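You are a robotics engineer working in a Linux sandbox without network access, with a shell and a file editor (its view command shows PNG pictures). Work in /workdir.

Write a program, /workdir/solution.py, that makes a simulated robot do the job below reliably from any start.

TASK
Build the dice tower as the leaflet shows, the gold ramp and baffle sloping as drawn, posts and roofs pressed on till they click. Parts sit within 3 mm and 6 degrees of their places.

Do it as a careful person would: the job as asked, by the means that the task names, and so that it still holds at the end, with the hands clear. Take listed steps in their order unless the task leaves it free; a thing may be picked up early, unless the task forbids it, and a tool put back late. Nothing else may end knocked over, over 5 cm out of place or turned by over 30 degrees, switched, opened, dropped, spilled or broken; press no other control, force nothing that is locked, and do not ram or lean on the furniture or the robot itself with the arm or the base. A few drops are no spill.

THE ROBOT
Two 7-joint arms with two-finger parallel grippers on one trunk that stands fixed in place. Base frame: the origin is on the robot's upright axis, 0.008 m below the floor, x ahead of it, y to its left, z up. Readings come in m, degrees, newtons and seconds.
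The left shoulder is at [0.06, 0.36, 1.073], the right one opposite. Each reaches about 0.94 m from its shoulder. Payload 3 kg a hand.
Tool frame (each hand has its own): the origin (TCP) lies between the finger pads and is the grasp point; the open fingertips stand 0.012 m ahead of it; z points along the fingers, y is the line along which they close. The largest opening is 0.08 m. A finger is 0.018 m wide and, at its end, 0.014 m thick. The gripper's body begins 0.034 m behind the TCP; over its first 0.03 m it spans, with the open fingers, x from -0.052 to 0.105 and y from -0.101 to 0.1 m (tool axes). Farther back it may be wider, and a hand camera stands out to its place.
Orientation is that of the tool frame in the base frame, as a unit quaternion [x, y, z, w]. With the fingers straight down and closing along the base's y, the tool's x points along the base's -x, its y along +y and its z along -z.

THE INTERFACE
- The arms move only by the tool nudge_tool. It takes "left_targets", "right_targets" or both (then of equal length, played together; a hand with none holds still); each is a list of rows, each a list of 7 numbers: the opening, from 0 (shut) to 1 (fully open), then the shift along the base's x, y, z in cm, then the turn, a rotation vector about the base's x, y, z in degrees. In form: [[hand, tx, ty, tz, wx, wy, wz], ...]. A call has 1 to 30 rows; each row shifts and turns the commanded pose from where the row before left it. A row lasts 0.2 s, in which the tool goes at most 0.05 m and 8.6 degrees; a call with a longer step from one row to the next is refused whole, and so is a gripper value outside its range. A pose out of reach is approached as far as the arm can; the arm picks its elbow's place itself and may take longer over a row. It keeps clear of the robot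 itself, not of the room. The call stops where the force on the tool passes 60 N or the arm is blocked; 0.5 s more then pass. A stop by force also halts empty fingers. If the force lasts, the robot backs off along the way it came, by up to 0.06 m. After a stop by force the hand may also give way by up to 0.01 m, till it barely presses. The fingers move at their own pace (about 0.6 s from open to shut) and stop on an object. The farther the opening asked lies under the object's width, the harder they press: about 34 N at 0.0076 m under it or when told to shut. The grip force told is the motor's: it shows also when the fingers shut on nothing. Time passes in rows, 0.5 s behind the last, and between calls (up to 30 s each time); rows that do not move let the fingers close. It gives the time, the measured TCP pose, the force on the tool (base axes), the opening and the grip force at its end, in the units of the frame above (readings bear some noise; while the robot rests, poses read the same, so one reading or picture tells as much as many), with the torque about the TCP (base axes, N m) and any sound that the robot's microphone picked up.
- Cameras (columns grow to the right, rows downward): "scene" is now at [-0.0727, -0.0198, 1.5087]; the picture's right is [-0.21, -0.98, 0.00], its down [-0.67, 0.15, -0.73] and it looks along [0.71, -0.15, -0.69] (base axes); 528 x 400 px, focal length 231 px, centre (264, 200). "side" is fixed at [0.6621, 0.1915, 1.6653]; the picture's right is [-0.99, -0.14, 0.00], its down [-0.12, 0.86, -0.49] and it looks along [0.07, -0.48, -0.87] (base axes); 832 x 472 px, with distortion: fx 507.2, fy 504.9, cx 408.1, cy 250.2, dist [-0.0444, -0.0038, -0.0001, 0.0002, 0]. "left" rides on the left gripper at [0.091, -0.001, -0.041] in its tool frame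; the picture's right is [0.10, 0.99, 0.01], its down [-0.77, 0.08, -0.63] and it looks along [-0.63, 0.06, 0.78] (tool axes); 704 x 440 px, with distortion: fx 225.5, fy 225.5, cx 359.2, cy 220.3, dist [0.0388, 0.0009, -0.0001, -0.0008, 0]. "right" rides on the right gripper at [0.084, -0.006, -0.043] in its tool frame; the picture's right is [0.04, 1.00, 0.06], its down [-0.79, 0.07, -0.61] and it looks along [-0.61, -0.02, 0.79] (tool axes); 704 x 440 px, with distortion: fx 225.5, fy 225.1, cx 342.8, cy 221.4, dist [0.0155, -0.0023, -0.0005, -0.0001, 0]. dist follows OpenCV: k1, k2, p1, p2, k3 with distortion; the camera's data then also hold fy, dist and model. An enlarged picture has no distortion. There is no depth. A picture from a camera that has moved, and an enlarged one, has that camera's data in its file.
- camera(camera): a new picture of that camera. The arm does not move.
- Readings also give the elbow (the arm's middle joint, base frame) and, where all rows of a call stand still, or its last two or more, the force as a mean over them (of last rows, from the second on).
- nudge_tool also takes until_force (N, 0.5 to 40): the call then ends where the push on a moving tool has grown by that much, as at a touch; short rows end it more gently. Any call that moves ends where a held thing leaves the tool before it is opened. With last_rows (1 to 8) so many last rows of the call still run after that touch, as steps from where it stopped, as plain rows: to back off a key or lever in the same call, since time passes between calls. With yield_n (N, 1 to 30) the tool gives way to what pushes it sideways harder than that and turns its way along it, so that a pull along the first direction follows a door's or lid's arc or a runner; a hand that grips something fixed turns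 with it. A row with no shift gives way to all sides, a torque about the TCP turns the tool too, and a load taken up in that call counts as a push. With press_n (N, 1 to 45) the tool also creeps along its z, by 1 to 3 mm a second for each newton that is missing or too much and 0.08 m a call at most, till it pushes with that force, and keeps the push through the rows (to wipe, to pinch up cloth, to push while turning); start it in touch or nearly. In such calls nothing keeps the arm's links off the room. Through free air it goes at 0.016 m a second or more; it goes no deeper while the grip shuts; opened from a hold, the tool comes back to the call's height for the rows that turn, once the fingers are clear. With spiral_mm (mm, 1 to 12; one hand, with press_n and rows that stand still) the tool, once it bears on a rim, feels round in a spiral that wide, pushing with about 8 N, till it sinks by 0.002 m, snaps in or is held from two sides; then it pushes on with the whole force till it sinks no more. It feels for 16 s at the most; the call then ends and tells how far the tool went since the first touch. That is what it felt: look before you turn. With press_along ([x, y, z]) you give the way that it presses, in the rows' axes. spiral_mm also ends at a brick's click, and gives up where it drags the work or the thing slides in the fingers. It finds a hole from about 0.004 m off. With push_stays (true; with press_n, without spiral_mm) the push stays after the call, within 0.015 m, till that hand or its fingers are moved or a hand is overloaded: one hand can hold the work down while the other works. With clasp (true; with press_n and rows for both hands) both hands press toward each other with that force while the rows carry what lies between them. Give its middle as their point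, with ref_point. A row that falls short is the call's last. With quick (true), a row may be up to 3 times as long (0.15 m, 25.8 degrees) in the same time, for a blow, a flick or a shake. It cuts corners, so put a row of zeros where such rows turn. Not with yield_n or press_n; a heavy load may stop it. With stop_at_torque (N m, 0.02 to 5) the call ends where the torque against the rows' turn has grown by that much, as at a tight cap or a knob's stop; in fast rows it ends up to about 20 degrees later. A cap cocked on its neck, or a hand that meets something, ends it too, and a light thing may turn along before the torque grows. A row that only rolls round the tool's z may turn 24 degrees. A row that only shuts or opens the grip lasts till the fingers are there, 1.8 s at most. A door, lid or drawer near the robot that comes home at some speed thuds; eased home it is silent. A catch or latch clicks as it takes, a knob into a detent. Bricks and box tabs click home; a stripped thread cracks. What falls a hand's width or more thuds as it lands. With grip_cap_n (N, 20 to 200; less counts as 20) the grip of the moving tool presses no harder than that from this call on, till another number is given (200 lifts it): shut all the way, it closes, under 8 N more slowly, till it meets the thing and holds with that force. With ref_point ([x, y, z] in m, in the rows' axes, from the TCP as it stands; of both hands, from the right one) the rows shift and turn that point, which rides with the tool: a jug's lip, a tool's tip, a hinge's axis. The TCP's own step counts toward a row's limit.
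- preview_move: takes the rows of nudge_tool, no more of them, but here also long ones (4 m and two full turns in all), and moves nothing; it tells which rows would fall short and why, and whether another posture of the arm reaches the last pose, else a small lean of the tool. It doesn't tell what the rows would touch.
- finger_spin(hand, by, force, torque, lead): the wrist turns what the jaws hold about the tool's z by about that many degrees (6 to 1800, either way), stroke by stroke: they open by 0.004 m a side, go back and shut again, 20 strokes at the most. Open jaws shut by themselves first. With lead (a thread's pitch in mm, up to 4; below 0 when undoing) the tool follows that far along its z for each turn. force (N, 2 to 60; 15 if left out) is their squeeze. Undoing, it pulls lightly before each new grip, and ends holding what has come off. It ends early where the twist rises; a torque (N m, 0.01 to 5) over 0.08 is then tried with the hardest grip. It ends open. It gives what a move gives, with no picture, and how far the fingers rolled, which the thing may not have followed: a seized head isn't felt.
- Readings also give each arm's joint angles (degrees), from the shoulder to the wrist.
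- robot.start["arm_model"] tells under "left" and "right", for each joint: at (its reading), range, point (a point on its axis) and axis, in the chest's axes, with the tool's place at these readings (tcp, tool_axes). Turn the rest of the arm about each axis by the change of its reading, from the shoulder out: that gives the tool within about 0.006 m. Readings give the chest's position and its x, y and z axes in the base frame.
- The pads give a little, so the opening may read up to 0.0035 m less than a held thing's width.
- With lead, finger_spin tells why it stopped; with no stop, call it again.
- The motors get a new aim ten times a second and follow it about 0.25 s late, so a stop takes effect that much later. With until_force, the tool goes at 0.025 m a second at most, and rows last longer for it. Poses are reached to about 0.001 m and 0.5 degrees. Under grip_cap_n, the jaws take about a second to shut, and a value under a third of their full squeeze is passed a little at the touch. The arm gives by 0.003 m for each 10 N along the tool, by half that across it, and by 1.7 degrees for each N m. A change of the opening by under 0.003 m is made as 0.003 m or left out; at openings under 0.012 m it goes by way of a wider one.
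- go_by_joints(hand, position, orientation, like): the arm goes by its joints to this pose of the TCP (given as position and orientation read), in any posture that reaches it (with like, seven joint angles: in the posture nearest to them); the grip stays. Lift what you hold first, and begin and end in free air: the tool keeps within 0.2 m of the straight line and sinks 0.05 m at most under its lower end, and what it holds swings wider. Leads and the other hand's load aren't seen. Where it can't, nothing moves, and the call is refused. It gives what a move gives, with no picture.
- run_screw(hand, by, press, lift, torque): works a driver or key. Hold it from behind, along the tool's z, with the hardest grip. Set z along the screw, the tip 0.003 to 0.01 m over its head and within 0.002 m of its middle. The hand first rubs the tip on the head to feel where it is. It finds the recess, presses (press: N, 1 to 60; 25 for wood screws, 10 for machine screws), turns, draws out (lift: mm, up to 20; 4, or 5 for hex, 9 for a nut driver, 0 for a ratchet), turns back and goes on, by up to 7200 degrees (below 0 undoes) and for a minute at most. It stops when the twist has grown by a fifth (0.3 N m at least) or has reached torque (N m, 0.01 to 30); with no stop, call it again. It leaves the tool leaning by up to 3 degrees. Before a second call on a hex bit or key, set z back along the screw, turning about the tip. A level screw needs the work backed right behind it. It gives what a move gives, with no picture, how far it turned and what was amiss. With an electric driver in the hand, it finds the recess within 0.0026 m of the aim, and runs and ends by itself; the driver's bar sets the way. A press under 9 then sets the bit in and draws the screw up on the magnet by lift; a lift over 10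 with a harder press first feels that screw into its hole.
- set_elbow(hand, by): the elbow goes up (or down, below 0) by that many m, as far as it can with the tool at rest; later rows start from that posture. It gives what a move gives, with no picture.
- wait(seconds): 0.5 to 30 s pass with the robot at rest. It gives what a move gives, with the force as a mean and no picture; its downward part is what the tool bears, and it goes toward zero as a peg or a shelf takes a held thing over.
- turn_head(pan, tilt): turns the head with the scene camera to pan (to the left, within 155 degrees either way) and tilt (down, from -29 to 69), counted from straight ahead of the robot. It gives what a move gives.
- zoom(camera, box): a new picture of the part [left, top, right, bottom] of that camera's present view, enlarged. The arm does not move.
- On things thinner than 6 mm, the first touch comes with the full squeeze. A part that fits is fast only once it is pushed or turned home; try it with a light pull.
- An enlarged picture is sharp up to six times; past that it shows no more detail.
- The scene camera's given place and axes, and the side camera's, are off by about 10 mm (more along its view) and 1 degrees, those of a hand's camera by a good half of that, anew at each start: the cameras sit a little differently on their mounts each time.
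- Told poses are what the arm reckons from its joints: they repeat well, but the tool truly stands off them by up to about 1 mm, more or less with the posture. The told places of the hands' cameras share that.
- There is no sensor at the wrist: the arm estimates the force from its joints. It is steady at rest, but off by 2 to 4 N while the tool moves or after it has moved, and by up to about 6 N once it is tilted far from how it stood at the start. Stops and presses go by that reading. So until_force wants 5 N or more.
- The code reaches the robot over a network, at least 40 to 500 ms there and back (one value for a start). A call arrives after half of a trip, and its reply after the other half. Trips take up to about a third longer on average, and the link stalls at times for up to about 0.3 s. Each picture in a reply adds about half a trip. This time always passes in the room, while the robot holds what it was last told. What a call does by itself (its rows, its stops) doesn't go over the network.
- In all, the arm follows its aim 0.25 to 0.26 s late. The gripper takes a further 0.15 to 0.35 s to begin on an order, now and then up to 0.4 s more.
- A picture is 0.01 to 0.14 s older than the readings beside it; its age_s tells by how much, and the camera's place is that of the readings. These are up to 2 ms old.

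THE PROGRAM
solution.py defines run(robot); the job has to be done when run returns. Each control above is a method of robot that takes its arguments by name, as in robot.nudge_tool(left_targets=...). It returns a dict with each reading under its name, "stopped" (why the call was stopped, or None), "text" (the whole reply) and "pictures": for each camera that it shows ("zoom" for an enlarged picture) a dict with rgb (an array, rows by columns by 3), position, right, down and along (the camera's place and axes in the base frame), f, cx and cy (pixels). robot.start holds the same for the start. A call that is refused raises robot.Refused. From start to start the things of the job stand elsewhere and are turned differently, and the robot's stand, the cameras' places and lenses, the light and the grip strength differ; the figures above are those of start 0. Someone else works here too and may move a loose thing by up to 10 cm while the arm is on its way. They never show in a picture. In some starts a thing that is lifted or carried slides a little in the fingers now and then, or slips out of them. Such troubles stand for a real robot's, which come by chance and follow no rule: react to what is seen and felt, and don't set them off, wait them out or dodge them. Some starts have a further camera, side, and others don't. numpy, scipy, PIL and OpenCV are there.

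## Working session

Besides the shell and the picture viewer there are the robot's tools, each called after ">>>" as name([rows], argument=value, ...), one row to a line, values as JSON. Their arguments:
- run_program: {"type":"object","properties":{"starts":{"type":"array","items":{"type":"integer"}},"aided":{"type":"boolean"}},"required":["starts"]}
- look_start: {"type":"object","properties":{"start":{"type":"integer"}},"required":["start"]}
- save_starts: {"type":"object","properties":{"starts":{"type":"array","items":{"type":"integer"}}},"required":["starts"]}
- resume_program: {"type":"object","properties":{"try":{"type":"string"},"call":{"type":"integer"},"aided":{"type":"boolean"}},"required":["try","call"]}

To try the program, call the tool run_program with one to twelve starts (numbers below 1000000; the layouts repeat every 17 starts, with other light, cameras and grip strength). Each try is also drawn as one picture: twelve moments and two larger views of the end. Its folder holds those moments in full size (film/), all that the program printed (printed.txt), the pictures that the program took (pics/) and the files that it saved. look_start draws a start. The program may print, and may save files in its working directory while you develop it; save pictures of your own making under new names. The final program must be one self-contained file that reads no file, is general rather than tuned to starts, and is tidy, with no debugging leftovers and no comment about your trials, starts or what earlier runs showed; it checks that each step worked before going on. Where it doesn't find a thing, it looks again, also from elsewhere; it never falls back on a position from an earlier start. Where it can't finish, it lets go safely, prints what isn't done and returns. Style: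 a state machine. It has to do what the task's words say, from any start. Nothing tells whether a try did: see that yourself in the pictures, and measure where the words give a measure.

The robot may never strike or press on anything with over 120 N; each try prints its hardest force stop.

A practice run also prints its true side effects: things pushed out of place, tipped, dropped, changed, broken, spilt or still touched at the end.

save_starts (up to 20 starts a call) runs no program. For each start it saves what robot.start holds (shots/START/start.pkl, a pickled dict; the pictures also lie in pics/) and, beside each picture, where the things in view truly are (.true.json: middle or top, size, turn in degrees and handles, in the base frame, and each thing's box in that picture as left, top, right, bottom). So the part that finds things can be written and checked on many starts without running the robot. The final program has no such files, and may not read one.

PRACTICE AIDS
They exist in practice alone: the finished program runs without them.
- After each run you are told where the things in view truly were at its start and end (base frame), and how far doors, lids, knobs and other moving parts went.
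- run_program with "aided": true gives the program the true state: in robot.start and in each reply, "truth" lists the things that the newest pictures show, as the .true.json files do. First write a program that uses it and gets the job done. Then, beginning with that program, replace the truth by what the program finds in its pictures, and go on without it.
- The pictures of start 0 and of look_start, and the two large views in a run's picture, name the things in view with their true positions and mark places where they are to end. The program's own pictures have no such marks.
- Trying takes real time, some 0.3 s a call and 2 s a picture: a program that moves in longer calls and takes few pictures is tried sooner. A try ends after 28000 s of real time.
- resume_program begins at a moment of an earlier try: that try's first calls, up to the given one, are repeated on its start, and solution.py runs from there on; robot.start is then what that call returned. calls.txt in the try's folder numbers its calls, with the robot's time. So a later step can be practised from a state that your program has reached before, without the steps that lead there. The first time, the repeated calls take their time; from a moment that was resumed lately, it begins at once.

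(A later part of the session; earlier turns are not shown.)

>>> run_program(starts=[2012,2013,2014,2015,2016,2017,2018,2021,2024,2026], aided=true)

```text
start 2012: the program ran to its end; ended at 1647 s after 479 calls; force stops 0; side effects: keep base on the floor; keep ramp on the floor; keep post0 on the floor; picture: runs/032_start2012/film.png
truly, at the start (base frame, m): tower courtyard middle [0.728, -0.226, 0.761], turned -96.0 degrees; dice ramp middle [0.844, 0.102, 0.762], turned -86.0 degrees; gate wall middle [0.816, 0.019, 0.775], turned -96.0 degrees; window wall middle [0.73, 0.028, 0.775], turned -96.0 degrees; plain wall middle [0.771, -0.449, 0.775], turned 84.0 degrees; window wall middle [0.728, -0.444, 0.775], turned -96.0 degrees; plain wall middle [0.684, -0.44, 0.775], turned -96.0 degrees; window wall middle [0.86, 0.015, 0.775], turned 84.0 degrees; plain wall middle [0.814, -0.453, 0.775], turned 84.0 degrees; window wall middle [0.773, 0.023, 0.775], turned 84.0 degrees; dice baffle middle [0.73, 0.2, 0.761], turned -107.0 degrees; battlement crown middle [0.799, -0.568, 0.756], turned -115.0 degrees; grooved post middle [0.72, -0.072, 0.814], turned -96.0 degrees; grooved post middle [0.763, -0.076, 0.814], turned -96.0 degrees; grooved post middle [0.807, -0.08, 0.814], turned -96.0 degrees; grooved post middle [0.85, -0.085, 0.814], turned -96.0 degrees
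truly, at the end (base frame, m): tower courtyard middle [0.531, 0.026, 0.021], turned 141.0 degrees; dice ramp middle [0.4, -0.041, 0.011], turned 27.0 degrees; gate wall middle [0.816, 0.019, 0.775], turned -96.0 degrees; window wall middle [0.73, 0.028, 0.775], turned -96.0 degrees; plain wall middle [0.771, -0.449, 0.775], turned 84.0 degrees; window wall middle [0.728, -0.444, 0.775], turned -96.0 degrees; plain wall middle [0.684, -0.44, 0.775], turned -96.0 degrees; window wall middle [0.86, 0.015, 0.775], turned 84.0 degrees; plain wall middle [0.814, -0.453, 0.775], turned 84.0 degrees; window wall middle [0.773, 0.023, 0.775], turned 84.0 degrees; dice baffle middle [0.73, 0.2, 0.761], turned -107.0 degrees; battlement crown middle [0.799, -0.568, 0.756], turned -115.0 degrees; grooved post middle [0.556, -0.003, 0.076], turned -39.0 degrees; grooved post middle [0.588, -0.069, 0.81], turned -5.0 degrees; grooved post middle [0.807, -0.08, 0.814], turned -96.0 degrees; grooved post middle [0.85, -0.085, 0.814], turned -96.0 degrees
The tower is not finished: the courtyard is not found again. Not fitted: post, post, post, gate wall, plain wall, plain wall, plain wall, baffle, window wall, window wall, window wall, window wall, crown, roof, roof, roof, roof.
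troubles 6 parts 2 calls 479 secs 3349

start 2013: the program ran to its end; ended at 494 s after 151 calls; force stops 0; side effects: none; picture: runs/032_start2013/film.png
truly, at the start (base frame, m): tower courtyard middle [0.67, -0.286, 0.754], turned -117.0 degrees; dice ramp middle [0.848, -0.03, 0.755], turned -107.0 degrees; gate wall middle [0.709, -0.077, 0.768], turned -102.0 degrees; window wall middle [0.61, -0.536, 0.768], turned -102.0 degrees; plain wall middle [0.789, -0.094, 0.768], turned -102.0 degrees; window wall middle [0.69, -0.554, 0.768], turned 78.0 degrees; plain wall middle [0.65, -0.545, 0.768], turned -102.0 degrees; window wall middle [0.749, -0.086, 0.768], turned 78.0 degrees; plain wall middle [0.829, -0.103, 0.768], turned -102.0 degrees; window wall middle [0.73, -0.562, 0.768], turned -102.0 degrees; dice baffle middle [0.641, 0.036, 0.754], turned -108.0 degrees; battlement crown middle [0.744, -0.659, 0.749], turned -74.0 degrees; grooved post middle [0.688, -0.175, 0.804], turned -102.0 degrees; grooved post middle [0.728, -0.183, 0.804], turned -102.0 degrees; grooved post middle [0.768, -0.192, 0.804], turned -102.0 degrees; grooved post middle [0.808, -0.201, 0.804], turned -102.0 degrees
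truly, at the end (base frame, m): tower courtyard middle [0.67, -0.286, 0.754], turned -117.0 degrees; dice ramp middle [0.902, -0.022, 0.755], turned -108.0 degrees; gate wall middle [0.709, -0.077, 0.768], turned -102.0 degrees; window wall middle [0.61, -0.536, 0.768], turned -102.0 degrees; plain wall middle [0.789, -0.094, 0.768], turned -102.0 degrees; window wall middle [0.69, -0.554, 0.768], turned 78.0 degrees; plain wall middle [0.65, -0.545, 0.768], turned -102.0 degrees; window wall middle [0.749, -0.086, 0.768], turned 78.0 degrees; plain wall middle [0.829, -0.103, 0.768], turned -102.0 degrees; window wall middle [0.73, -0.562, 0.768], turned -102.0 degrees; dice baffle middle [0.641, 0.036, 0.754], turned -108.0 degrees; battlement crown middle [0.744, -0.659, 0.749], turned -74.0 degrees; grooved post middle [0.688, -0.175, 0.804], turned -102.0 degrees; grooved post middle [0.728, -0.183, 0.804], turned -102.0 degrees; grooved post middle [0.768, -0.192, 0.804], turned -102.0 degrees; grooved post middle [0.808, -0.201, 0.804], turned -102.0 degrees
The tower is not finished: the hands find no way to fit the ramp. Not fitted: ramp, post, post, post, post, gate wall, plain wall, plain wall, plain wall, baffle, window wall, window wall, window wall, window wall, crown, roof, roof, roof, roof.
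troubles 4 parts 0 calls 151 secs 1127

start 2014: the program ran to its end; ended at 2351 s after 925 calls; force stops 0; side effects: none; picture: runs/032_start2014/film.png
truly, at the start (base frame, m): tower courtyard middle [0.738, -0.174, 0.746], turned -99.0 degrees; dice ramp middle [0.892, 0.229, 0.747], turned -44.0 degrees; gate wall middle [0.809, -0.424, 0.759], turned -93.0 degrees; window wall middle [0.793, 0.048, 0.759], turned 87.0 degrees; plain wall middle [0.75, 0.05, 0.759], turned -93.0 degrees; window wall middle [0.835, 0.046, 0.759], turned -93.0 degrees; plain wall middle [0.681, -0.417, 0.759], turned 87.0 degrees; window wall middle [0.766, -0.421, 0.759], turned -93.0 degrees; plain wall middle [0.708, 0.053, 0.759], turned 87.0 degrees; window wall middle [0.724, -0.419, 0.759], turned 87.0 degrees; dice baffle middle [0.692, 0.185, 0.746], turned -51.0 degrees; battlement crown middle [0.853, -0.527, 0.74], turned -72.0 degrees; grooved post middle [0.702, -0.047, 0.797], turned -93.0 degrees; grooved post middle [0.745, -0.05, 0.797], turned -93.0 degrees; grooved post middle [0.787, -0.052, 0.797], turned -93.0 degrees; grooved post middle [0.829, -0.054, 0.797], turned -93.0 degrees
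truly, at the end (base frame, m): tower courtyard middle [0.6, -0.048, 0.746], turned 180.0 degrees; dice ramp middle [0.599, -0.091, 0.758], turned 180.0 degrees; gate wall middle [0.599, -0.055, 0.771], turned 179.0 degrees; window wall middle [0.636, -0.091, 0.823], turned 90.0 degrees; plain wall middle [0.563, -0.091, 0.771], turned -90.0 degrees; window wall middle [0.6, -0.055, 0.823], turned 179.0 degrees; plain wall middle [0.599, -0.127, 0.771], turned -1.0 degrees; window wall middle [0.599, -0.128, 0.823], turned 180.0 degrees; plain wall middle [0.636, -0.092, 0.771], turned -91.0 degrees; window wall middle [0.563, -0.09, 0.823], turned 90.0 degrees; dice baffle middle [0.599, -0.09, 0.809], turned 180.0 degrees; battlement crown middle [0.599, -0.091, 0.857], turned -90.0 degrees; grooved post middle [0.636, -0.055, 0.799], turned 0.0 degrees; grooved post middle [0.562, -0.127, 0.799], turned -1.0 degrees; grooved post middle [0.563, -0.054, 0.799], turned 0.0 degrees; grooved post middle [0.636, -0.128, 0.799], turned 0.0 degrees
troubles 4 parts 19 calls 925 secs 4280

start 2015: the program ran to its end; ended at 1805 s after 780 calls; force stops 0; side effects: none; picture: runs/032_start2015/film.png
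truly, at the start (base frame, m): tower courtyard middle [0.789, -0.15, 0.751], turned -62.0 degrees; dice ramp middle [0.833, 0.278, 0.752], turned -81.0 degrees; gate wall middle [0.756, -0.371, 0.765], turned -89.0 degrees; window wall middle [0.712, -0.371, 0.765], turned -89.0 degrees; plain wall middle [0.752, 0.099, 0.765], turned -89.0 degrees; window wall middle [0.708, 0.099, 0.765], turned -89.0 degrees; plain wall middle [0.796, 0.1, 0.765], turned -89.0 degrees; window wall middle [0.8, -0.37, 0.765], turned -89.0 degrees; plain wall middle [0.84, 0.1, 0.765], turned -89.0 degrees; window wall middle [0.844, -0.37, 0.765], turned -89.0 degrees; dice baffle middle [0.686, 0.217, 0.751], turned -116.0 degrees; battlement crown middle [0.813, -0.528, 0.745], turned -39.0 degrees; grooved post middle [0.709, -0.001, 0.804], turned -89.0 degrees; grooved post middle [0.753, -0.001, 0.804], turned -89.0 degrees; grooved post middle [0.797, 0.0, 0.804], turned -89.0 degrees; grooved post middle [0.841, 0.0, 0.804], turned -89.0 degrees
truly, at the end (base frame, m): tower courtyard middle [0.61, -0.001, 0.751], turned 178.0 degrees; dice ramp middle [0.608, -0.045, 0.764], turned 178.0 degrees; gate wall middle [0.61, -0.008, 0.777], turned 178.0 degrees; window wall middle [0.607, -0.083, 0.831], turned 178.0 degrees; plain wall middle [0.57, -0.044, 0.777], turned -92.0 degrees; window wall middle [0.61, -0.008, 0.831], turned -2.0 degrees; plain wall middle [0.647, -0.047, 0.777], turned -92.0 degrees; window wall middle [0.647, -0.046, 0.831], turned -92.0 degrees; plain wall middle [0.608, -0.084, 0.777], turned -2.0 degrees; window wall middle [0.57, -0.044, 0.831], turned -92.0 degrees; dice baffle middle [0.608, -0.045, 0.817], turned 178.0 degrees;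 battlement crown middle [0.609, -0.046, 0.866], turned -2.0 degrees; grooved post middle [0.572, -0.006, 0.806], turned -2.0 degrees; grooved post middle [0.648, -0.009, 0.806], turned -2.0 degrees; grooved post middle [0.569, -0.082, 0.806], turned 178.0 degrees; grooved post middle [0.645, -0.085, 0.806], turned -2.0 degrees
troubles 2 parts 19 calls 780 secs 3261

start 2016: the program ran to its end; ended at 1660 s after 726 calls; force stops 0; side effects: none; picture: runs/032_start2016/film.png
truly, at the start (base frame, m): tower courtyard middle [0.729, -0.05, 0.752], turned -83.0 degrees; dice ramp middle [0.943, 0.298, 0.753], turned -127.0 degrees; gate wall middle [0.748, 0.16, 0.765], turned -84.0 degrees; window wall middle [0.789, 0.164, 0.765], turned -84.0 degrees; plain wall middle [0.707, 0.156, 0.765], turned -84.0 degrees; window wall middle [0.794, -0.308, 0.765], turned -84.0 degrees; plain wall middle [0.83, 0.168, 0.765], turned -84.0 degrees; window wall middle [0.835, -0.304, 0.765], turned -84.0 degrees; plain wall middle [0.753, -0.312, 0.765], turned -84.0 degrees; window wall middle [0.876, -0.3, 0.765], turned -84.0 degrees; dice baffle middle [0.644, 0.322, 0.752], turned -51.0 degrees; battlement crown middle [0.823, -0.439, 0.747], turned -105.0 degrees; grooved post middle [0.717, 0.056, 0.802], turned -84.0 degrees; grooved post middle [0.758, 0.06, 0.802], turned -84.0 degrees; grooved post middle [0.799, 0.064, 0.802], turned -84.0 degrees; grooved post middle [0.84, 0.068, 0.802], turned -84.0 degrees
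truly, at the end (base frame, m): tower courtyard middle [0.611, 0.052, 0.752], turned -172.0 degrees; dice ramp middle [0.617, 0.011, 0.764], turned -171.0 degrees; gate wall middle [0.612, 0.046, 0.776], turned 9.0 degrees; window wall middle [0.653, 0.016, 0.827], turned -82.0 degrees; plain wall middle [0.583, 0.006, 0.776], turned -82.0 degrees; window wall middle [0.583, 0.005, 0.827], turned -82.0 degrees; plain wall middle [0.653, 0.016, 0.776], turned -82.0 degrees; window wall middle [0.623, -0.024, 0.827], turned -172.0 degrees; plain wall middle [0.623, -0.024, 0.776], turned -171.0 degrees; window wall middle [0.612, 0.046, 0.827], turned 8.0 degrees; dice baffle middle [0.617, 0.011, 0.813], turned -171.0 degrees; battlement crown middle [0.617, 0.011, 0.86], turned -81.0 degrees; grooved post middle [0.658, -0.019, 0.804], turned -171.0 degrees; grooved post middle [0.648, 0.051, 0.804], turned -171.0 degrees; grooved post middle [0.577, 0.041, 0.804], turned -172.0 degrees; grooved post middle [0.588, -0.03, 0.804], turned -172.0 degrees
troubles 2 parts 19 calls 726 secs 2617

start 2017: the program ran to its end; ended at 6910 s after 1885 calls; force stops 0; side effects: keep roof2 on the floor; picture: runs/032_start2017/film.png
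truly, at the start (base frame, m): tower courtyard middle [0.754, -0.109, 0.76], turned -65.0 degrees; dice ramp middle [0.874, -0.229, 0.761], turned -114.0 degrees; gate wall middle [0.851, -0.365, 0.773], turned -89.0 degrees; window wall middle [0.726, -0.368, 0.773], turned -89.0 degrees; plain wall middle [0.757, 0.103, 0.773], turned -89.0 degrees; window wall middle [0.768, -0.367, 0.773], turned -89.0 degrees; plain wall middle [0.799, 0.104, 0.773], turned -89.0 degrees; window wall middle [0.84, 0.105, 0.773], turned -89.0 degrees; plain wall middle [0.715, 0.102, 0.773], turned -89.0 degrees; window wall middle [0.809, -0.366, 0.773], turned -89.0 degrees; dice baffle middle [0.652, 0.246, 0.76], turned -65.0 degrees; battlement crown middle [0.809, -0.53, 0.755], turned -115.0 degrees; grooved post middle [0.718, 0.002, 0.811], turned -89.0 degrees; grooved post middle [0.759, 0.003, 0.811], turned -89.0 degrees; grooved post middle [0.801, 0.004, 0.811], turned -89.0 degrees; grooved post middle [0.843, 0.005, 0.811], turned -89.0 degrees
truly, at the end (base frame, m): tower courtyard middle [0.612, 0.042, 0.76], turned 1.0 degrees; dice ramp middle [0.611, 0.085, 0.772], turned 1.0 degrees; gate wall middle [0.611, 0.048, 0.785], turned -179.0 degrees; window wall middle [0.612, 0.048, 0.836], turned -179.0 degrees; plain wall middle [0.647, 0.084, 0.785], turned 91.0 degrees; window wall middle [0.647, 0.085, 0.836], turned -89.0 degrees; plain wall middle [0.575, 0.083, 0.785], turned -89.0 degrees; window wall middle [0.611, 0.12, 0.836], turned -179.0 degrees; plain wall middle [0.611, 0.12, 0.785], turned 1.0 degrees; window wall middle [0.575, 0.083, 0.836], turned -89.0 degrees; dice baffle middle [0.611, 0.084, 0.823], turned 1.0 degrees; battlement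 crown middle [0.61, 0.084, 0.869], turned -89.0 degrees; grooved post middle [0.574, 0.119, 0.813], turned 1.0 degrees; grooved post middle [0.576, 0.048, 0.813], turned -179.0 degrees; grooved post middle [0.648, 0.049, 0.813], turned -179.0 degrees; grooved post middle [0.646, 0.121, 0.813], turned -179.0 degrees
The tower is not finished: the roof is nowhere to be seen. Not fitted: roof, roof.
troubles 7 parts 17 calls 1885 secs 8695

start 2018: the program ran to its end; ended at 2661 s after 1014 calls; force stops 0; side effects: none; picture: runs/032_start2018/film.png
truly, at the start (base frame, m): tower courtyard middle [0.827, -0.161, 0.749], turned -83.0 degrees; dice ramp middle [0.912, 0.165, 0.75], turned -76.0 degrees; gate wall middle [0.791, -0.403, 0.762], turned -91.0 degrees; window wall middle [0.708, -0.401, 0.762], turned -91.0 degrees; plain wall middle [0.833, -0.404, 0.762], turned 89.0 degrees; window wall middle [0.75, -0.402, 0.762], turned -91.0 degrees; plain wall middle [0.761, 0.068, 0.762], turned -91.0 degrees; window wall middle [0.844, 0.066, 0.762], turned -91.0 degrees; plain wall middle [0.72, 0.069, 0.762], turned -91.0 degrees; window wall middle [0.803, 0.067, 0.762], turned 89.0 degrees; dice baffle middle [0.72, 0.21, 0.749], turned -129.0 degrees; battlement crown middle [0.63, -0.522, 0.744], turned -96.0 degrees; grooved post middle [0.717, -0.031, 0.799], turned -91.0 degrees; grooved post middle [0.759, -0.032, 0.799], turned -91.0 degrees; grooved post middle [0.8, -0.033, 0.799], turned -91.0 degrees; grooved post middle [0.842, -0.034, 0.799], turned -91.0 degrees
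truly, at the end (base frame, m): tower courtyard middle [0.613, -0.065, 0.749], turned -179.0 degrees; dice ramp middle [0.613, -0.108, 0.761], turned -179.0 degrees; gate wall middle [0.613, -0.072, 0.773], turned -179.0 degrees; window wall middle [0.613, -0.072, 0.824], turned -179.0 degrees; plain wall middle [0.614, -0.144, 0.773], turned 1.0 degrees; window wall middle [0.578, -0.108, 0.824], turned -89.0 degrees; plain wall middle [0.649, -0.107, 0.773], turned -89.0 degrees; window wall middle [0.614, -0.144, 0.824], turned -179.0 degrees; plain wall middle [0.577, -0.108, 0.773], turned -89.0 degrees; window wall middle [0.649, -0.107, 0.824], turned 91.0 degrees; dice baffle middle [0.614, -0.107, 0.811], turned -179.0 degrees; battlement crown middle [0.613, -0.108, 0.858], turned 1.0 degrees; grooved post middle [0.649, -0.071, 0.801], turned -89.0 degrees; grooved post middle [0.577, -0.073, 0.801], turned 1.0 degrees; grooved post middle [0.578, -0.145, 0.801], turned 1.0 degrees; grooved post middle [0.65, -0.143, 0.801], turned 1.0 degrees
troubles 4 parts 19 calls 1014 secs 4397

start 2021: the program ran to its end; ended at 2520 s after 986 calls; force stops 0; side effects: none; picture: runs/032_start2021/film.png
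truly, at the start (base frame, m): tower courtyard middle [0.824, -0.145, 0.764], turned -125.0 degrees; dice ramp middle [0.888, 0.175, 0.765], turned -70.0 degrees; gate wall middle [0.865, 0.081, 0.778], turned -91.0 degrees; window wall middle [0.728, -0.387, 0.778], turned -91.0 degrees; plain wall middle [0.779, 0.082, 0.778], turned -91.0 degrees; window wall middle [0.771, -0.388, 0.778], turned -91.0 degrees; plain wall middle [0.822, 0.081, 0.778], turned -91.0 degrees; window wall middle [0.736, 0.083, 0.778], turned 89.0 degrees; plain wall middle [0.814, -0.389, 0.778], turned 89.0 degrees; window wall middle [0.857, -0.389, 0.778], turned -91.0 degrees; dice baffle middle [0.695, 0.194, 0.764], turned -77.0 degrees; battlement crown middle [0.696, -0.53, 0.758], turned -91.0 degrees; grooved post middle [0.734, -0.017, 0.816], turned -91.0 degrees; grooved post middle [0.777, -0.018, 0.816], turned -91.0 degrees; grooved post middle [0.82, -0.019, 0.816], turned -91.0 degrees; grooved post middle [0.863, -0.019, 0.816], turned -91.0 degrees
truly, at the end (base frame, m): tower courtyard middle [0.63, -0.075, 0.764], turned 176.0 degrees; dice ramp middle [0.627, -0.119, 0.777], turned 176.0 degrees; gate wall middle [0.629, -0.082, 0.789], turned -3.0 degrees; window wall middle [0.59, -0.117, 0.842], turned -94.0 degrees; plain wall middle [0.59, -0.117, 0.789], turned -94.0 degrees; window wall middle [0.664, -0.121, 0.842], turned -94.0 degrees; plain wall middle [0.664, -0.121, 0.789], turned -94.0 degrees; window wall middle [0.629, -0.082, 0.842], turned 176.0 degrees; plain wall middle [0.624, -0.156, 0.789], turned -4.0 degrees; window wall middle [0.625, -0.157, 0.842], turned -4.0 degrees; dice baffle middle [0.627, -0.119, 0.828], turned 176.0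 degrees; battlement crown middle [0.627, -0.119, 0.877], turned -4.0 degrees; grooved post middle [0.592, -0.08, 0.818], turned -4.0 degrees; grooved post middle [0.666, -0.084, 0.818], turned 87.0 degrees; grooved post middle [0.588, -0.154, 0.818], turned -4.0 degrees; grooved post middle [0.662, -0.159, 0.818], turned -4.0 degrees
troubles 4 parts 19 calls 986 secs 4184

start 2024: the program ran to its end; ended at 2574 s after 904 calls; force stops 0; side effects: none; picture: runs/032_start2024/film.png
truly, at the start (base frame, m): tower courtyard middle [0.784, -0.042, 0.75], turned -90.0 degrees; dice ramp middle [0.862, 0.29, 0.751], turned -48.0 degrees; gate wall middle [0.778, 0.162, 0.764], turned 96.0 degrees; window wall middle [0.735, 0.158, 0.764], turned 96.0 degrees; plain wall middle [0.738, -0.314, 0.764], turned 96.0 degrees; window wall middle [0.821, 0.166, 0.764], turned 96.0 degrees; plain wall middle [0.693, 0.154, 0.764], turned 96.0 degrees; window wall middle [0.823, -0.306, 0.764], turned -84.0 degrees; plain wall middle [0.781, -0.31, 0.764], turned 96.0 degrees; window wall middle [0.866, -0.301, 0.764], turned -84.0 degrees; dice baffle middle [0.662, 0.271, 0.75], turned -49.0 degrees; battlement crown middle [0.779, -0.455, 0.745], turned -98.0 degrees; grooved post middle [0.702, 0.054, 0.802], turned -84.0 degrees; grooved post middle [0.745, 0.059, 0.802], turned -84.0 degrees; grooved post middle [0.788, 0.063, 0.802], turned -84.0 degrees; grooved post middle [0.83, 0.067, 0.802], turned -84.0 degrees
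truly, at the end (base frame, m): tower courtyard middle [0.617, -0.05, 0.75], turned 6.0 degrees; dice ramp middle [0.613, -0.007, 0.763], turned 6.0 degrees; gate wall middle [0.617, -0.044, 0.775], turned -174.0 degrees; window wall middle [0.649, -0.003, 0.828], turned 96.0 degrees; plain wall middle [0.608, 0.03, 0.775], turned 6.0 degrees; window wall middle [0.576, -0.011, 0.828], turned 96.0 degrees; plain wall middle [0.65, -0.003, 0.775], turned 96.0 degrees; window wall middle [0.608, 0.03, 0.828], turned -174.0 degrees; plain wall middle [0.575, -0.011, 0.775], turned 96.0 degrees; window wall middle [0.616, -0.044, 0.828], turned 6.0 degrees; dice baffle middle [0.613, -0.006, 0.814], turned 6.0 degrees; battlement crown middle [0.612, -0.007, 0.863], turned 6.0 degrees; grooved post middle [0.645, 0.034, 0.804], turned -84.0 degrees; grooved post middle [0.654, -0.04, 0.804], turned -174.0 degrees; grooved post middle [0.58, -0.048, 0.804], turned -174.0 degrees; grooved post middle [0.572, 0.026, 0.804], turned -174.0 degrees
troubles 2 parts 19 calls 904 secs 4343

start 2026: the program ran to its end; ended at 2621 s after 938 calls; force stops 0; side effects: none; picture: runs/032_start2026/film.png
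truly, at the start (base frame, m): tower courtyard middle [0.828, -0.185, 0.749], turned -131.0 degrees; dice ramp middle [0.783, 0.135, 0.75], turned -86.0 degrees; gate wall middle [0.814, 0.046, 0.762], turned -91.0 degrees; window wall middle [0.855, 0.045, 0.762], turned -91.0 degrees; plain wall middle [0.773, 0.047, 0.762], turned -91.0 degrees; window wall middle [0.762, -0.423, 0.762], turned -91.0 degrees; plain wall middle [0.721, -0.422, 0.762], turned -91.0 degrees; window wall middle [0.803, -0.424, 0.762], turned -91.0 degrees; plain wall middle [0.732, 0.048, 0.762], turned -91.0 degrees; window wall middle [0.844, -0.425, 0.762], turned -91.0 degrees; dice baffle middle [0.637, 0.152, 0.749], turned -101.0 degrees; battlement crown middle [0.731, -0.574, 0.743], turned -107.0 degrees; grooved post middle [0.73, -0.052, 0.798], turned -91.0 degrees; grooved post middle [0.771, -0.053, 0.798], turned -91.0 degrees; grooved post middle [0.812, -0.054, 0.798], turned -91.0 degrees; grooved post middle [0.853, -0.055, 0.798], turned -91.0 degrees
truly, at the end (base frame, m): tower courtyard middle [0.623, -0.028, 0.749], turned 176.0 degrees; dice ramp middle [0.62, -0.07, 0.761], turned 176.0 degrees; gate wall middle [0.622, -0.034, 0.773], turned 176.0 degrees; window wall middle [0.623, -0.034, 0.823], turned 176.0 degrees; plain wall middle [0.585, -0.067, 0.773], turned -94.0 degrees; window wall middle [0.585, -0.067, 0.823], turned -94.0 degrees; plain wall middle [0.617, -0.105, 0.773], turned 176.0 degrees; window wall middle [0.617, -0.105, 0.823], turned 176.0 degrees; plain wall middle [0.656, -0.072, 0.773], turned -94.0 degrees; window wall middle [0.656, -0.072, 0.823], turned -94.0 degrees; dice baffle middle [0.62, -0.069, 0.81], turned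 176.0 degrees; battlement crown middle [0.62, -0.069, 0.856], turned -4.0 degrees; grooved post middle [0.587, -0.032, 0.8], turned -4.0 degrees; grooved post middle [0.582, -0.102, 0.8], turned -4.0 degrees; grooved post middle [0.658, -0.037, 0.8], turned -4.0 degrees; grooved post middle [0.653, -0.108, 0.8], turned -4.0 degrees
troubles 2 parts 19 calls 938 secs 4263
```

```bash
cd /workdir && ls && ls dev && cat dev/lg.sh && ls runs 2>/dev/null | tail -30; wc -l src/*
```

```text
dev
mont.py
pics
runs
shots
solution.py
src
start0
summ.py
summ2.py
v
ba.pkl
ba.py
build.sh
cases.pkl
court.pkl
court2.pkl
court3.pkl
cshow.py
ends.py
exp10.py
exp_reach.py
fix_tables.py
hooks.py
lg.sh
lib0.py
lib1.py
lib2.py
m2.py
m3.py
m4.py
m5.py
m6.py
m_court.py
maps.py
meas.py
miss.py
off.py
pv.py
resume.sh
run_drop.py
run_job.py
run_slips.py
run_survey.py
s1.py
show.py
stat.py
sub.py
t_hand.py
t_hough.py
t_rescue.py
t_seek.py
t_site.py
tables
tools.py
tr.py
x_flat.py
x_slide.py
#!/bin/bash
# lg.sh run from to [grep -v pattern]
awk -v a=$2 -v b=$3 '{s=$0; gsub(/[\[\]]/," ",s); split(s,f," "); if ($0 !~ /^\[/) {if (on) print} else {on=(f[1]+0>=a && f[1]+0<=b); if (on) print}}' /workdir/runs/$1/log.txt | sed -e 's/^\[ *\([0-9]*\) *[0-9]*s\]/\1/; s/  */ /g; s/\[ /[/g; s/ \]/]/g; s/stopped in row \([0-9]*\).*changed[^|]*/row \1/; s/\([0-9]\.[0-9]\)[0-9]\( -\?[0-9]\+\.[0-9]*\)\{0\}\b\(XX\)/\1/g; s/vs truth/T/; s/until_force/uf/' | grep -Ev "${4:-^$}" | cut -c1-200
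026_start12
027_start12
027_start6
027_start9
028_start2000
028_start2001
028_start2002
028_start2003
028_start2004
028_start2005
028_start2006
028_start2007
028_start2008
028_start2009
028_start2010
028_start2011
029_start2007
029_start2010
030_start2007
031_start2010
032_start2012
032_start2013
032_start2014
032_start2015
032_start2016
032_start2017
032_start2018
032_start2021
032_start2024
032_start2026
   211 src/10_geometry.py
   196 src/20_kit.py
   266 src/30_vision.py
   114 src/35_search.py
   187 src/40_arm.py
   151 src/50_table.py
   475 src/60_scout.py
   435 src/70_planner.py
   254 src/80_handling.py
   146 src/90_job.py
  2435 total
```

```bash
cd /workdir && cat src/80_handling.py src/90_job.py
```

```text
# ---------------------------------------------------------------- handling

AS_GRIPPED = (0.3, 0.12, 0.25, 0.08, 0.2, 0)
SLID = (2, 0.12, 2, 0.08, 2, 0)
NEAR_SEAT = (1.5, 1.5, 1, 0.05, 0.05, 0.7)
PADS = shift(z=PAD_MIDDLE)
JIGGLE_N = 20
NUDGES = np.zeros((3, 3)), ring(0.9, 0, sides=4), ring(1.8, 0, sides=6)


class Handling:
    """One arm at work on one move. Held is the thing's pose in the tool's frame, and origin where it was lifted."""

    def __init__(self, crew, move):
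        self.crew, self.table, self.move = crew, crew.table, move
        self.arm, self.thing, self.grip = move.arm, move.thing, move.grip
        self.gripped = self.held = self.origin = None
        self.arm.clicked = False

    @property
    def goal(self):
        return self.table.courtyard.pose @ self.move.goal if self.move.seat else self.move.goal

    def sight(self, thing):
        if not self.crew.sight(self.arm, thing):
            raise Trouble(f'the {thing.kind.name} is not where it was')

    def steer(self, goal, point, tolerance):
        """Nudges the hand till a point, given in its frame, is over where the goal has it, or till it touches."""
        for gain in (1, 0.7, 0.6, 0.5, 0.4):
            pose = self.arm.pose
            at = carry(pose, point)
            off, twist = carry(goal, point) - at, turn_between(pose, goal)
            if length(off * [1, 1, 0.3]) < tolerance and length(twist) < 2 * tolerance:
                return
            gain = 1 if length(off) > 2 else gain
            if not self.arm.glide(shift(*gain * off) @ about(at, turn(*gain * 0.75 * twist)) @ pose, 4,
                                  until_force=2 * TOUCH_N):
                return

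    def approach(self):
        """Brings the fingertips just over the thing and above the grip, looking on the way."""
        arm, thing, grip = self.arm, self.thing, self.grip.pose
        self.crew.travel(arm, self.crew.cruising(thing.pose @ grip))
        self.sight(thing)
        above = descent(thing.pose @ grip) if self.grip.width else UP
        clear = thing.corners[:, 2].max() - carry(thing.pose @ grip, FINGER.corners)[:, 2].min()
        if not arm.glide(shift(*above * (clear + 12)) @ thing.pose @ grip):
            raise Trouble(f'something is in the way to the {thing.kind.name}')
        if not (self.crew.sight(arm, thing) or thing.stray):
            raise Trouble(f'the {thing.kind.name} has been moved')
        self.steer(shift(*above * (clear + 4)) @ thing.pose @ grip, place_of(PADS), 0.8)

    def grasp(self):
        arm, thing, grip = self.arm, self.thing, self.grip
        arm.opening = grip.opening
        self.approach()
        tool = thing.pose @ grip.pose
        self.table.misses.append(tool)
        if not arm.glide(shift(z=-5 * grip.shallow) @ tool, 3, until_force=TOUCH_N) and arm.pose[2, 3] > tool[2, 3] + 3:
            raise Trouble(f'the fingers touch something on the way down to the {thing.kind.name}')
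        if grip.shallow:
            arm.rise(0.5)
        else:
            self.steer(tool, place_of(PADS), 0.5)
        arm.set_fingers(0)
        astray = inverse(arm.pose) @ tool
        self.held = self.gripped = (shift(astray[0, 3], 0, astray[2, 3]) @ turn(y=turn_between(np.eye(4), astray)[1])
                                    @ inverse(grip.pose))
        self.feel()
        self.table.misses.pop()

    def feel(self):
        """Makes sure that the thing is still between the fingers."""
        self.thing.pose = self.arm.pose @ self.held
        if self.arm.width < 1 or not (self.grip.rough or -6 < self.arm.width - self.grip.width < 2.5):
            raise Trouble(f'the fingers do not hold the {self.thing.kind.name}')

    def take(self):
        """Grips the thing and draws it out of what it may stand in."""
        self.grasp()
        self.origin, self.thing.rack = self.thing.pose, None
        out = self.origin[:3, 2] if tilt_of(self.origin) < 25 else UP
        self.arm.glide(shift(*20 * out) @ self.arm.pose, 4)
        self.feel()

    def let_go(self):
        arm = self.arm
        if self.held is not None:
            self.thing.pose, self.held, self.origin = arm.pose @ self.held, None, None
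            arm.set_fingers(max(self.grip.opening, arm.width + 9))
        gap = self.crew.cruising(arm.pose)[2, 3] - arm.pose[2, 3]
        arm.rise(12, 4)
        arm.rise(max(gap - 12, 0))

    def tool_for(self, target, height=0.0):
        return shift(z=height) @ target @ inverse(self.held)

    def see_held(self, views, others=(), doubt=0.2):
        """Sees how the thing sits in the fingers.

        One camera leaves much open, so it counts as gripped, or as slid down,
        unless another pose shows a share of its edges that is larger by doubt.
        """
        self.held = self.gripped
        self.feel()
        pairs, pads = pairs_of([self.thing]), self.arm.pose @ PADS
        downs = np.array([way * depth for way in (-UP, pads[:3, 2]) for depth in range(2, 25)])
        anywhere = grid(span(14, 1), [0], span(20, 1)) @ pads[:3, :3].T
        swings = [turn(*angle * pads[:3, 1]) for angle in span(24, 1.5)]
        found = [refit(pairs, views, others, pads, AS_GRIPPED)]
        for twists, shifts, spread, handicap in (([np.eye(4)], downs, AS_GRIPPED, 0.03), (swings, anywhere, SLID, doubt)):
            guesses = sweep(pairs, views, (), place_of(pads), twists, shifts, 1.2, 3)
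            change, share = fits(pairs, views, others, pads, spread, guesses, (1.4, 1.0, 0.6, 0.4))[0]
            found.append((change, share - handicap))
        change, share = max(found, key=lambda fit: fit[1])
        self.held = inverse(self.arm.pose) @ change @ self.thing.pose
        if share > found[0][1] + 0.1:
            self.gripped = self.held
        self.feel()

    def travel(self, target):
        """Carries the thing to above a pose. Returns whether the arm got there."""
        load = [carry(self.held, self.thing.kind.shape.corners)]
        return self.crew.travel(self.arm, self.crew.cruising(self.tool_for(target), load), load)

    def carry_over(self):
        """Carries the thing to above its goal, and sees how it sits in the fingers."""
        thing, arrived = self.thing, self.travel(self.goal)
        self.feel()
        if not arrived:
            raise Trouble(f'the arm does not get through with the {thing.kind.name}')
        if not self.grip.rough:
            self.see_held([self.arm.look([thing.corners, thing.corners - [0, 0, 12]])])

    def aim(self, doubt):
        """From just above it, sees the seat and the thing in the same pictures. Returns the pose to aim for."""
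        arm, thing, tower = self.arm, self.thing, pairs_of(self.table.tower)
        self.feel()
        foot = thing.corners[thing.corners[:, 2] < thing.corners[:, 2].min() + 12]
        views = [arm.look(corners_of([thing, *self.table.tower]), 5), arm.look([foot, foot - [0, 0, 20]], 10)]
        self.see_held(views, tower, doubt)
        mouth = shift(z=self.move.seat.ledges[0]) @ self.goal
        return refit(tower, views, pairs_of([thing]), mouth, NEAR_SEAT)[0] @ self.goal

    def lowest_hold(self):
        """How near its seat the fingers can bring the thing."""
        terrain, slide = Terrain(self.table.all_but(self.thing), self.table.level), self.move.seat.slide
        rises = terrain.rises(self.arm, self.tool_for(self.goal), self.grip.opening)
        return max(rises[rises <= slide], default=slide)

    def height_over(self, target):
        self.feel()
        return self.thing.pose[2, 3] - target[2, 3]

    def lower(self, target, height):
        """Lowers the thing to this height over the target, or till it touches. Returns the height that it got to."""
        self.arm.rise(height - self.height_over(target), 2, until_force=TOUCH_N)
        return self.height_over(target)

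    def jiggle(self):
        """Works the thing past a tight mouth, in small circles under a light push."""
        pose, foot = self.arm.pose, place_of(self.thing.pose)
        circles = [*ring(0.6, 0, sides=4), *ring(1.2, 0, sides=8), np.zeros(3)]
        self.arm.follow([shift(*offset - 0.6 * row * UP) @ about(foot, turn(z=0.8 * np.sin(row))) @ pose
                         for row, offset in enumerate(circles)], until_force=JIGGLE_N)

    def press(self):
        """Presses the thing down, harder each time, till it clicks."""
        arm = self.arm
        for force, step in ((18, 2), (28, 2), (40, 2), (40, 4)):
            if not arm.clicked:
                arm.rise(-force, step, until_force=force)
        return arm.clicked

    def bear_down(self, target):
        """Presses with the fingertips astride the thing's neck, where it can't slide through them."""
        arm, self.origin = self.arm, None
        arm.set_fingers(self.grip.opening)
        arm.glide(shift(*carry(target, [0, 0, self.move.seat.neck + 8]) - lowest_spot(arm.pose)) @ arm.pose, 4)
        arm.set_fingers(NECK_WIDTH)
        if not self.press():
            raise Trouble(f'the {self.thing.kind.name} does not click')

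    def insert(self):
        """Brings the thing home in its seat; where it lands on a ledge, looks and aims anew."""
        arm, seat = self.arm, self.move.seat
        for nudges in NUDGES:
            self.carry_over()
            self.sight(self.table.courtyard)
            low, arm.clicked = self.lowest_hold(), False
            end = low if seat.slide else -6
            for nudge, doubt in zip(nudges, itertools.cycle((0.2, 0.2, 0.03))):
                arm.glide(self.tool_for(self.goal, seat.ledges[0] + 8), 8)
                target = shift(*nudge) @ self.aim(doubt)
                self.steer(self.tool_for(target, seat.ledges[0] + 2.5), place_of(self.held), 0.3)
                if max(low + 1, seat.ledges[-1] / 2) < self.lower(target, end) < seat.ledges[-1] + 3:
                    self.jiggle()
                    self.lower(target, end)
                if arm.clicked or self.height_over(target) < max(5, (low + seat.ledges[-1]) / 2):
                    if seat.clicks and not self.press():
                        self.bear_down(target)
                    return
        self.table.misses.append(self.goal @ self.grip.pose)
        raise Trouble(f'the {self.thing.kind.name} does not go into its seat')

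    def touch_down(self, target):
        """Lowers the thing from above a pose till it is borne."""
        if self.arm.glide(self.tool_for(target, 18), until_force=2 * TOUCH_N):
            self.steer(self.tool_for(target, 15), place_of(self.held), 0.6)
            self.arm.rise(-22, 2, until_force=TOUCH_N)

    def set_down(self):
        self.carry_over()
        self.touch_down(self.goal)
        self.let_go()
        self.thing.pose = self.goal

    def withdraw(self):
        """Puts what the hand still holds back, or else down where it is, and gets clear."""
        if self.origin is not None:
            self.arm.set_fingers(0)
            if self.arm.width > 1 and self.travel(self.origin):
                self.touch_down(self.origin)
            elif self.arm.width > 1:
                self.arm.rise(self.table.level - self.arm.pose[2, 3], 4, until_force=TOUCH_N)
        self.let_go()

    def slide(self):
        """Slides the courtyard. The hand bears most of its weight, and rises as it sags in the fingers."""
        arm, path = self.arm, self.move.path
        self.grasp()
        arm.rise(5, 2)
        tools = [self.tool_for(pose, lift) for pose, lift in zip(path, np.linspace(5, 9, len(path)))]
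        free = arm.follow(arm.through(tools, 5), until_force=3 * TOUCH_N)
        arm.rise(-15, 2, until_force=TOUCH_N)
        self.let_go()
        self.table.put_courtyard(shift(*self.thing.pose[:2, 3], path[0][2, 3]) @ turn(z=yaw_of(self.thing.pose)))
        self.sight(self.thing)
        if not free:
            raise Trouble('the courtyard does not slide all the way')

    def drag(self):
        """Draws the thing over the table with the shut fingers' tips."""
        arm, thing, (start, *path) = self.arm, self.thing, self.move.path
        arm.opening = 0
        self.approach()
        arm.glide(shift(z=-8) @ thing.pose @ self.grip.pose, 2, until_force=TOUCH_N)
        tools = arm.through([pose @ inverse(start) @ arm.pose for pose in path], 4)
        arm.follow([arm.pose] * 5 + tools, press_n=9, press_along=[0, 0, -1])
        thing.pose = self.goal @ inverse(start) @ thing.pose
        self.let_go()


# ------------------------------------------------------- the state machine

MOST_TROUBLES, MOST_MOVES = 14, 60


class Job:
    """Each state is a method that does its work and returns the next state."""

    def __init__(self, robot):
        self.crew = Crew(robot)
        self.failures = Trouble, robot.Refused
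        self.path, self.in_the_way, self.hemmed_in, self.troubles = [], [], [], []
        self.handling, self.moves = None, 0

    @property
    def table(self):
        return self.crew.table

    @property
    def planner(self):
        return Planner(self.crew.arms, self.table)

    def run(self):
        state = self.survey
        while state:
            state = self.advance(state)

    def advance(self, state):
        try:
            return state()
        except self.failures as trouble:
            self.troubles.append((state, str(trouble)))
            lately = [failed for failed, _ in self.troubles[-3:]]
            stuck = state in (self.survey, self.plan, self.recover) and lately == [state] * 3
            if stuck or len(self.troubles) > MOST_TROUBLES:
                return self.give_up
            return self.survey if state == self.survey else self.recover

    def survey(self):
        self.crew.survey()
        return self.choose_site

    def choose_site(self):
        """Plans to slide the courtyard to where the arms can bring every part, or out of their way to a lost one."""
        sites = Sites(self.planner)
        self.path = sites.path_aside(self.hemmed_in) if self.hemmed_in else sites.best_path()
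        self.in_the_way = sites.in_the_way(self.path)
        return self.plan

    def plan(self):
        self.handling = None
        if not self.table.open_seats():
            return self.finish
        due = self.table.open_seats()[0].kind
        if self.in_the_way:
            lane = [(point, 80) for pose in self.path for point in carry(pose, grid([-90, -45, 0], [0], [0]))]
            proposals = [self.planner.route(self.in_the_way.pop(), keep_free=lane)]
        elif len(self.path) > 1:
            return self.slide
        else:
            proposals = self.planner.proposals()
        move = next((move for move in proposals if move.arm), None)
        self.moves += 1
        if move is None and not self.hemmed_in:
            self.hemmed_in = self.table.loose(due)
            return self.choose_site
        if move is None or self.moves > MOST_MOVES:
            raise Trouble(f'the hands find no way to fit the {due.name}')
        self.handling = Handling(self.crew, move)
        return self.drag if move.path else self.take

    def slide(self):
        move = self.planner.tow(self.path)
        if move.arm:
            self.handling = Handling(self.crew, move)
            self.handling.slide()
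        self.path = self.path[len(move.path) - 1:] if move.arm else []
        return self.plan

    def drag(self):
        self.handling.drag()
        return self.review

    def take(self):
        self.handling.take()
        return self.fit if self.handling.move.seat else self.set_down

    def set_down(self):
        self.handling.set_down()
        return self.review

    def review(self):
        """Looks at a part that was left on the table. One that wasn't upright may have rolled, so it is sought."""
        thing = self.handling.thing
        if self.handling.grip.rough or not thing.stands:
            return self.recover
        self.handling.sight(thing)
        return self.plan

    def fit(self):
        self.handling.insert()
        self.handling.let_go()
        return self.check

    def check(self):
        """A click tells that a part is home; the others are looked at."""
        move = self.handling.move
        self.table.put_in(move.thing, move.seat)
        if not (move.seat.clicks or self.crew.sees_seated(move.arm, move.thing)):
            move.thing.seat = None
            raise Trouble(f'the {move.thing.kind.name} does not show in its seat')
        was_aside, self.hemmed_in = self.hemmed_in, []
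        return self.choose_site if was_aside or move.thing.stray else self.plan

    def recover(self):
        """Frees the hand, and finds out anew where everything is."""
        handling = self.handling
        if handling:
            handling.withdraw()
        self.crew.roll_call(handling and handling.thing)
        seat = handling and self.table.seat_under(handling.thing)
        if seat and (handling.arm.clicked or not seat.clicks):
            self.table.put_in(handling.thing, seat)
        return self.choose_site

    def give_up(self):
        if self.handling:
            with contextlib.suppress(*self.failures):
                self.handling.withdraw()
        state, reason = self.troubles[-1]
        left = ['every part'] if state == self.survey else [
            thing.kind.name for kind in self.table.kit.parts for thing in self.table.loose(kind)]
        print(f'The tower is not finished: {reason}. Not fitted: {", ".join(left)}.')
        return self.finish

    def finish(self):
        for arm in self.crew.arms:
            with contextlib.suppress(*self.failures):
                self.crew.park(arm)
        return None


def run(robot):
    Job(robot).run()
```

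```bash
cd /workdir && cat runs/032_start2012/printed.txt | tail -40; wc -l runs/032_start2012/log.txt; cat dev/tr.py; cat dev/run_slips.py
```

```text
The tower is not finished: the courtyard is not found again. Not fitted: post, post, post, gate wall, plain wall, plain wall, plain wall, baffle, window wall, window wall, window wall, window wall, crown, roof, roof, roof, roof.
troubles 6 parts 2 calls 479 secs 3349
210 runs/032_start2012/log.txt
import pickle,numpy as np,sys
np.set_printoptions(suppress=True,precision=1,linewidth=200)
T=pickle.load(open('/workdir/runs/%s/trace.pkl'%sys.argv[1],'rb'))
for n in range(int(sys.argv[2]),int(sys.argv[3])+1):
    name,side,k,r=T[n]
    if side+'_position' not in r: continue
    rows=np.array(k.get(side+'_targets',[[0]*7]))
    print(' '.join(' '.join(map(str,(n,side[0],len(rows),rows[0,0].round(2),(rows[:,1:].sum(0)*[10,10,10,1,1,1]),'->',np.array(r[side+'_position'])*1000,r[side+'_contact_force'],round(r[side+'_width']*1000,1),r['clock'],r[side+'_joint angles'] if len(sys.argv)>4 else '',(r['stopped'] or '')[-20:]))).split()))


_travel = Handling.travel; _PLAN = {}
def _slipping(h, target):
    t = h.table; n = len(t.tower) - 1; arm = h.arm
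    if not _PLAN:
        rng = _PLAN['rng'] = np.random.default_rng(int(t.level * 1000))
        _PLAN['at'] = {int(rng.integers(0, 10)), int(rng.integers(10, 19))}
    rng = _PLAN['rng']
    if n not in _PLAN['at'] or not h.move.seat or 'RESUME' in globals(): return _travel(h, target)
    _PLAN['at'].remove(n); log('FORCED DROP', h.thing.kind.name)
    way = (place_of(target) - h.thing.middle) * [1, 1, 0] * rng.uniform(0.2, 1.0) if rng.random() < 0.4 else None
    if way is None:
        arm.glide(shift(*rng.uniform(-2.5, 2.5, 2), rng.uniform(30, 80)) @ arm.pose, 28); arm.opening = h.grip.width + 4; arm.rise(75, 25)
    else:
        arm.glide(h.crew.cruising(arm.pose, [carry(h.held, h.thing.kind.shape.corners)]), 28); arm.glide(shift(*way * 0.6) @ arm.pose, 28); arm.opening = h.grip.width + 4; arm.glide(shift(*unit(way) * 75) @ arm.pose, 25)
    arm.set_fingers(0)
    return False
Handling.travel = _slipping
CAP = 9500
```

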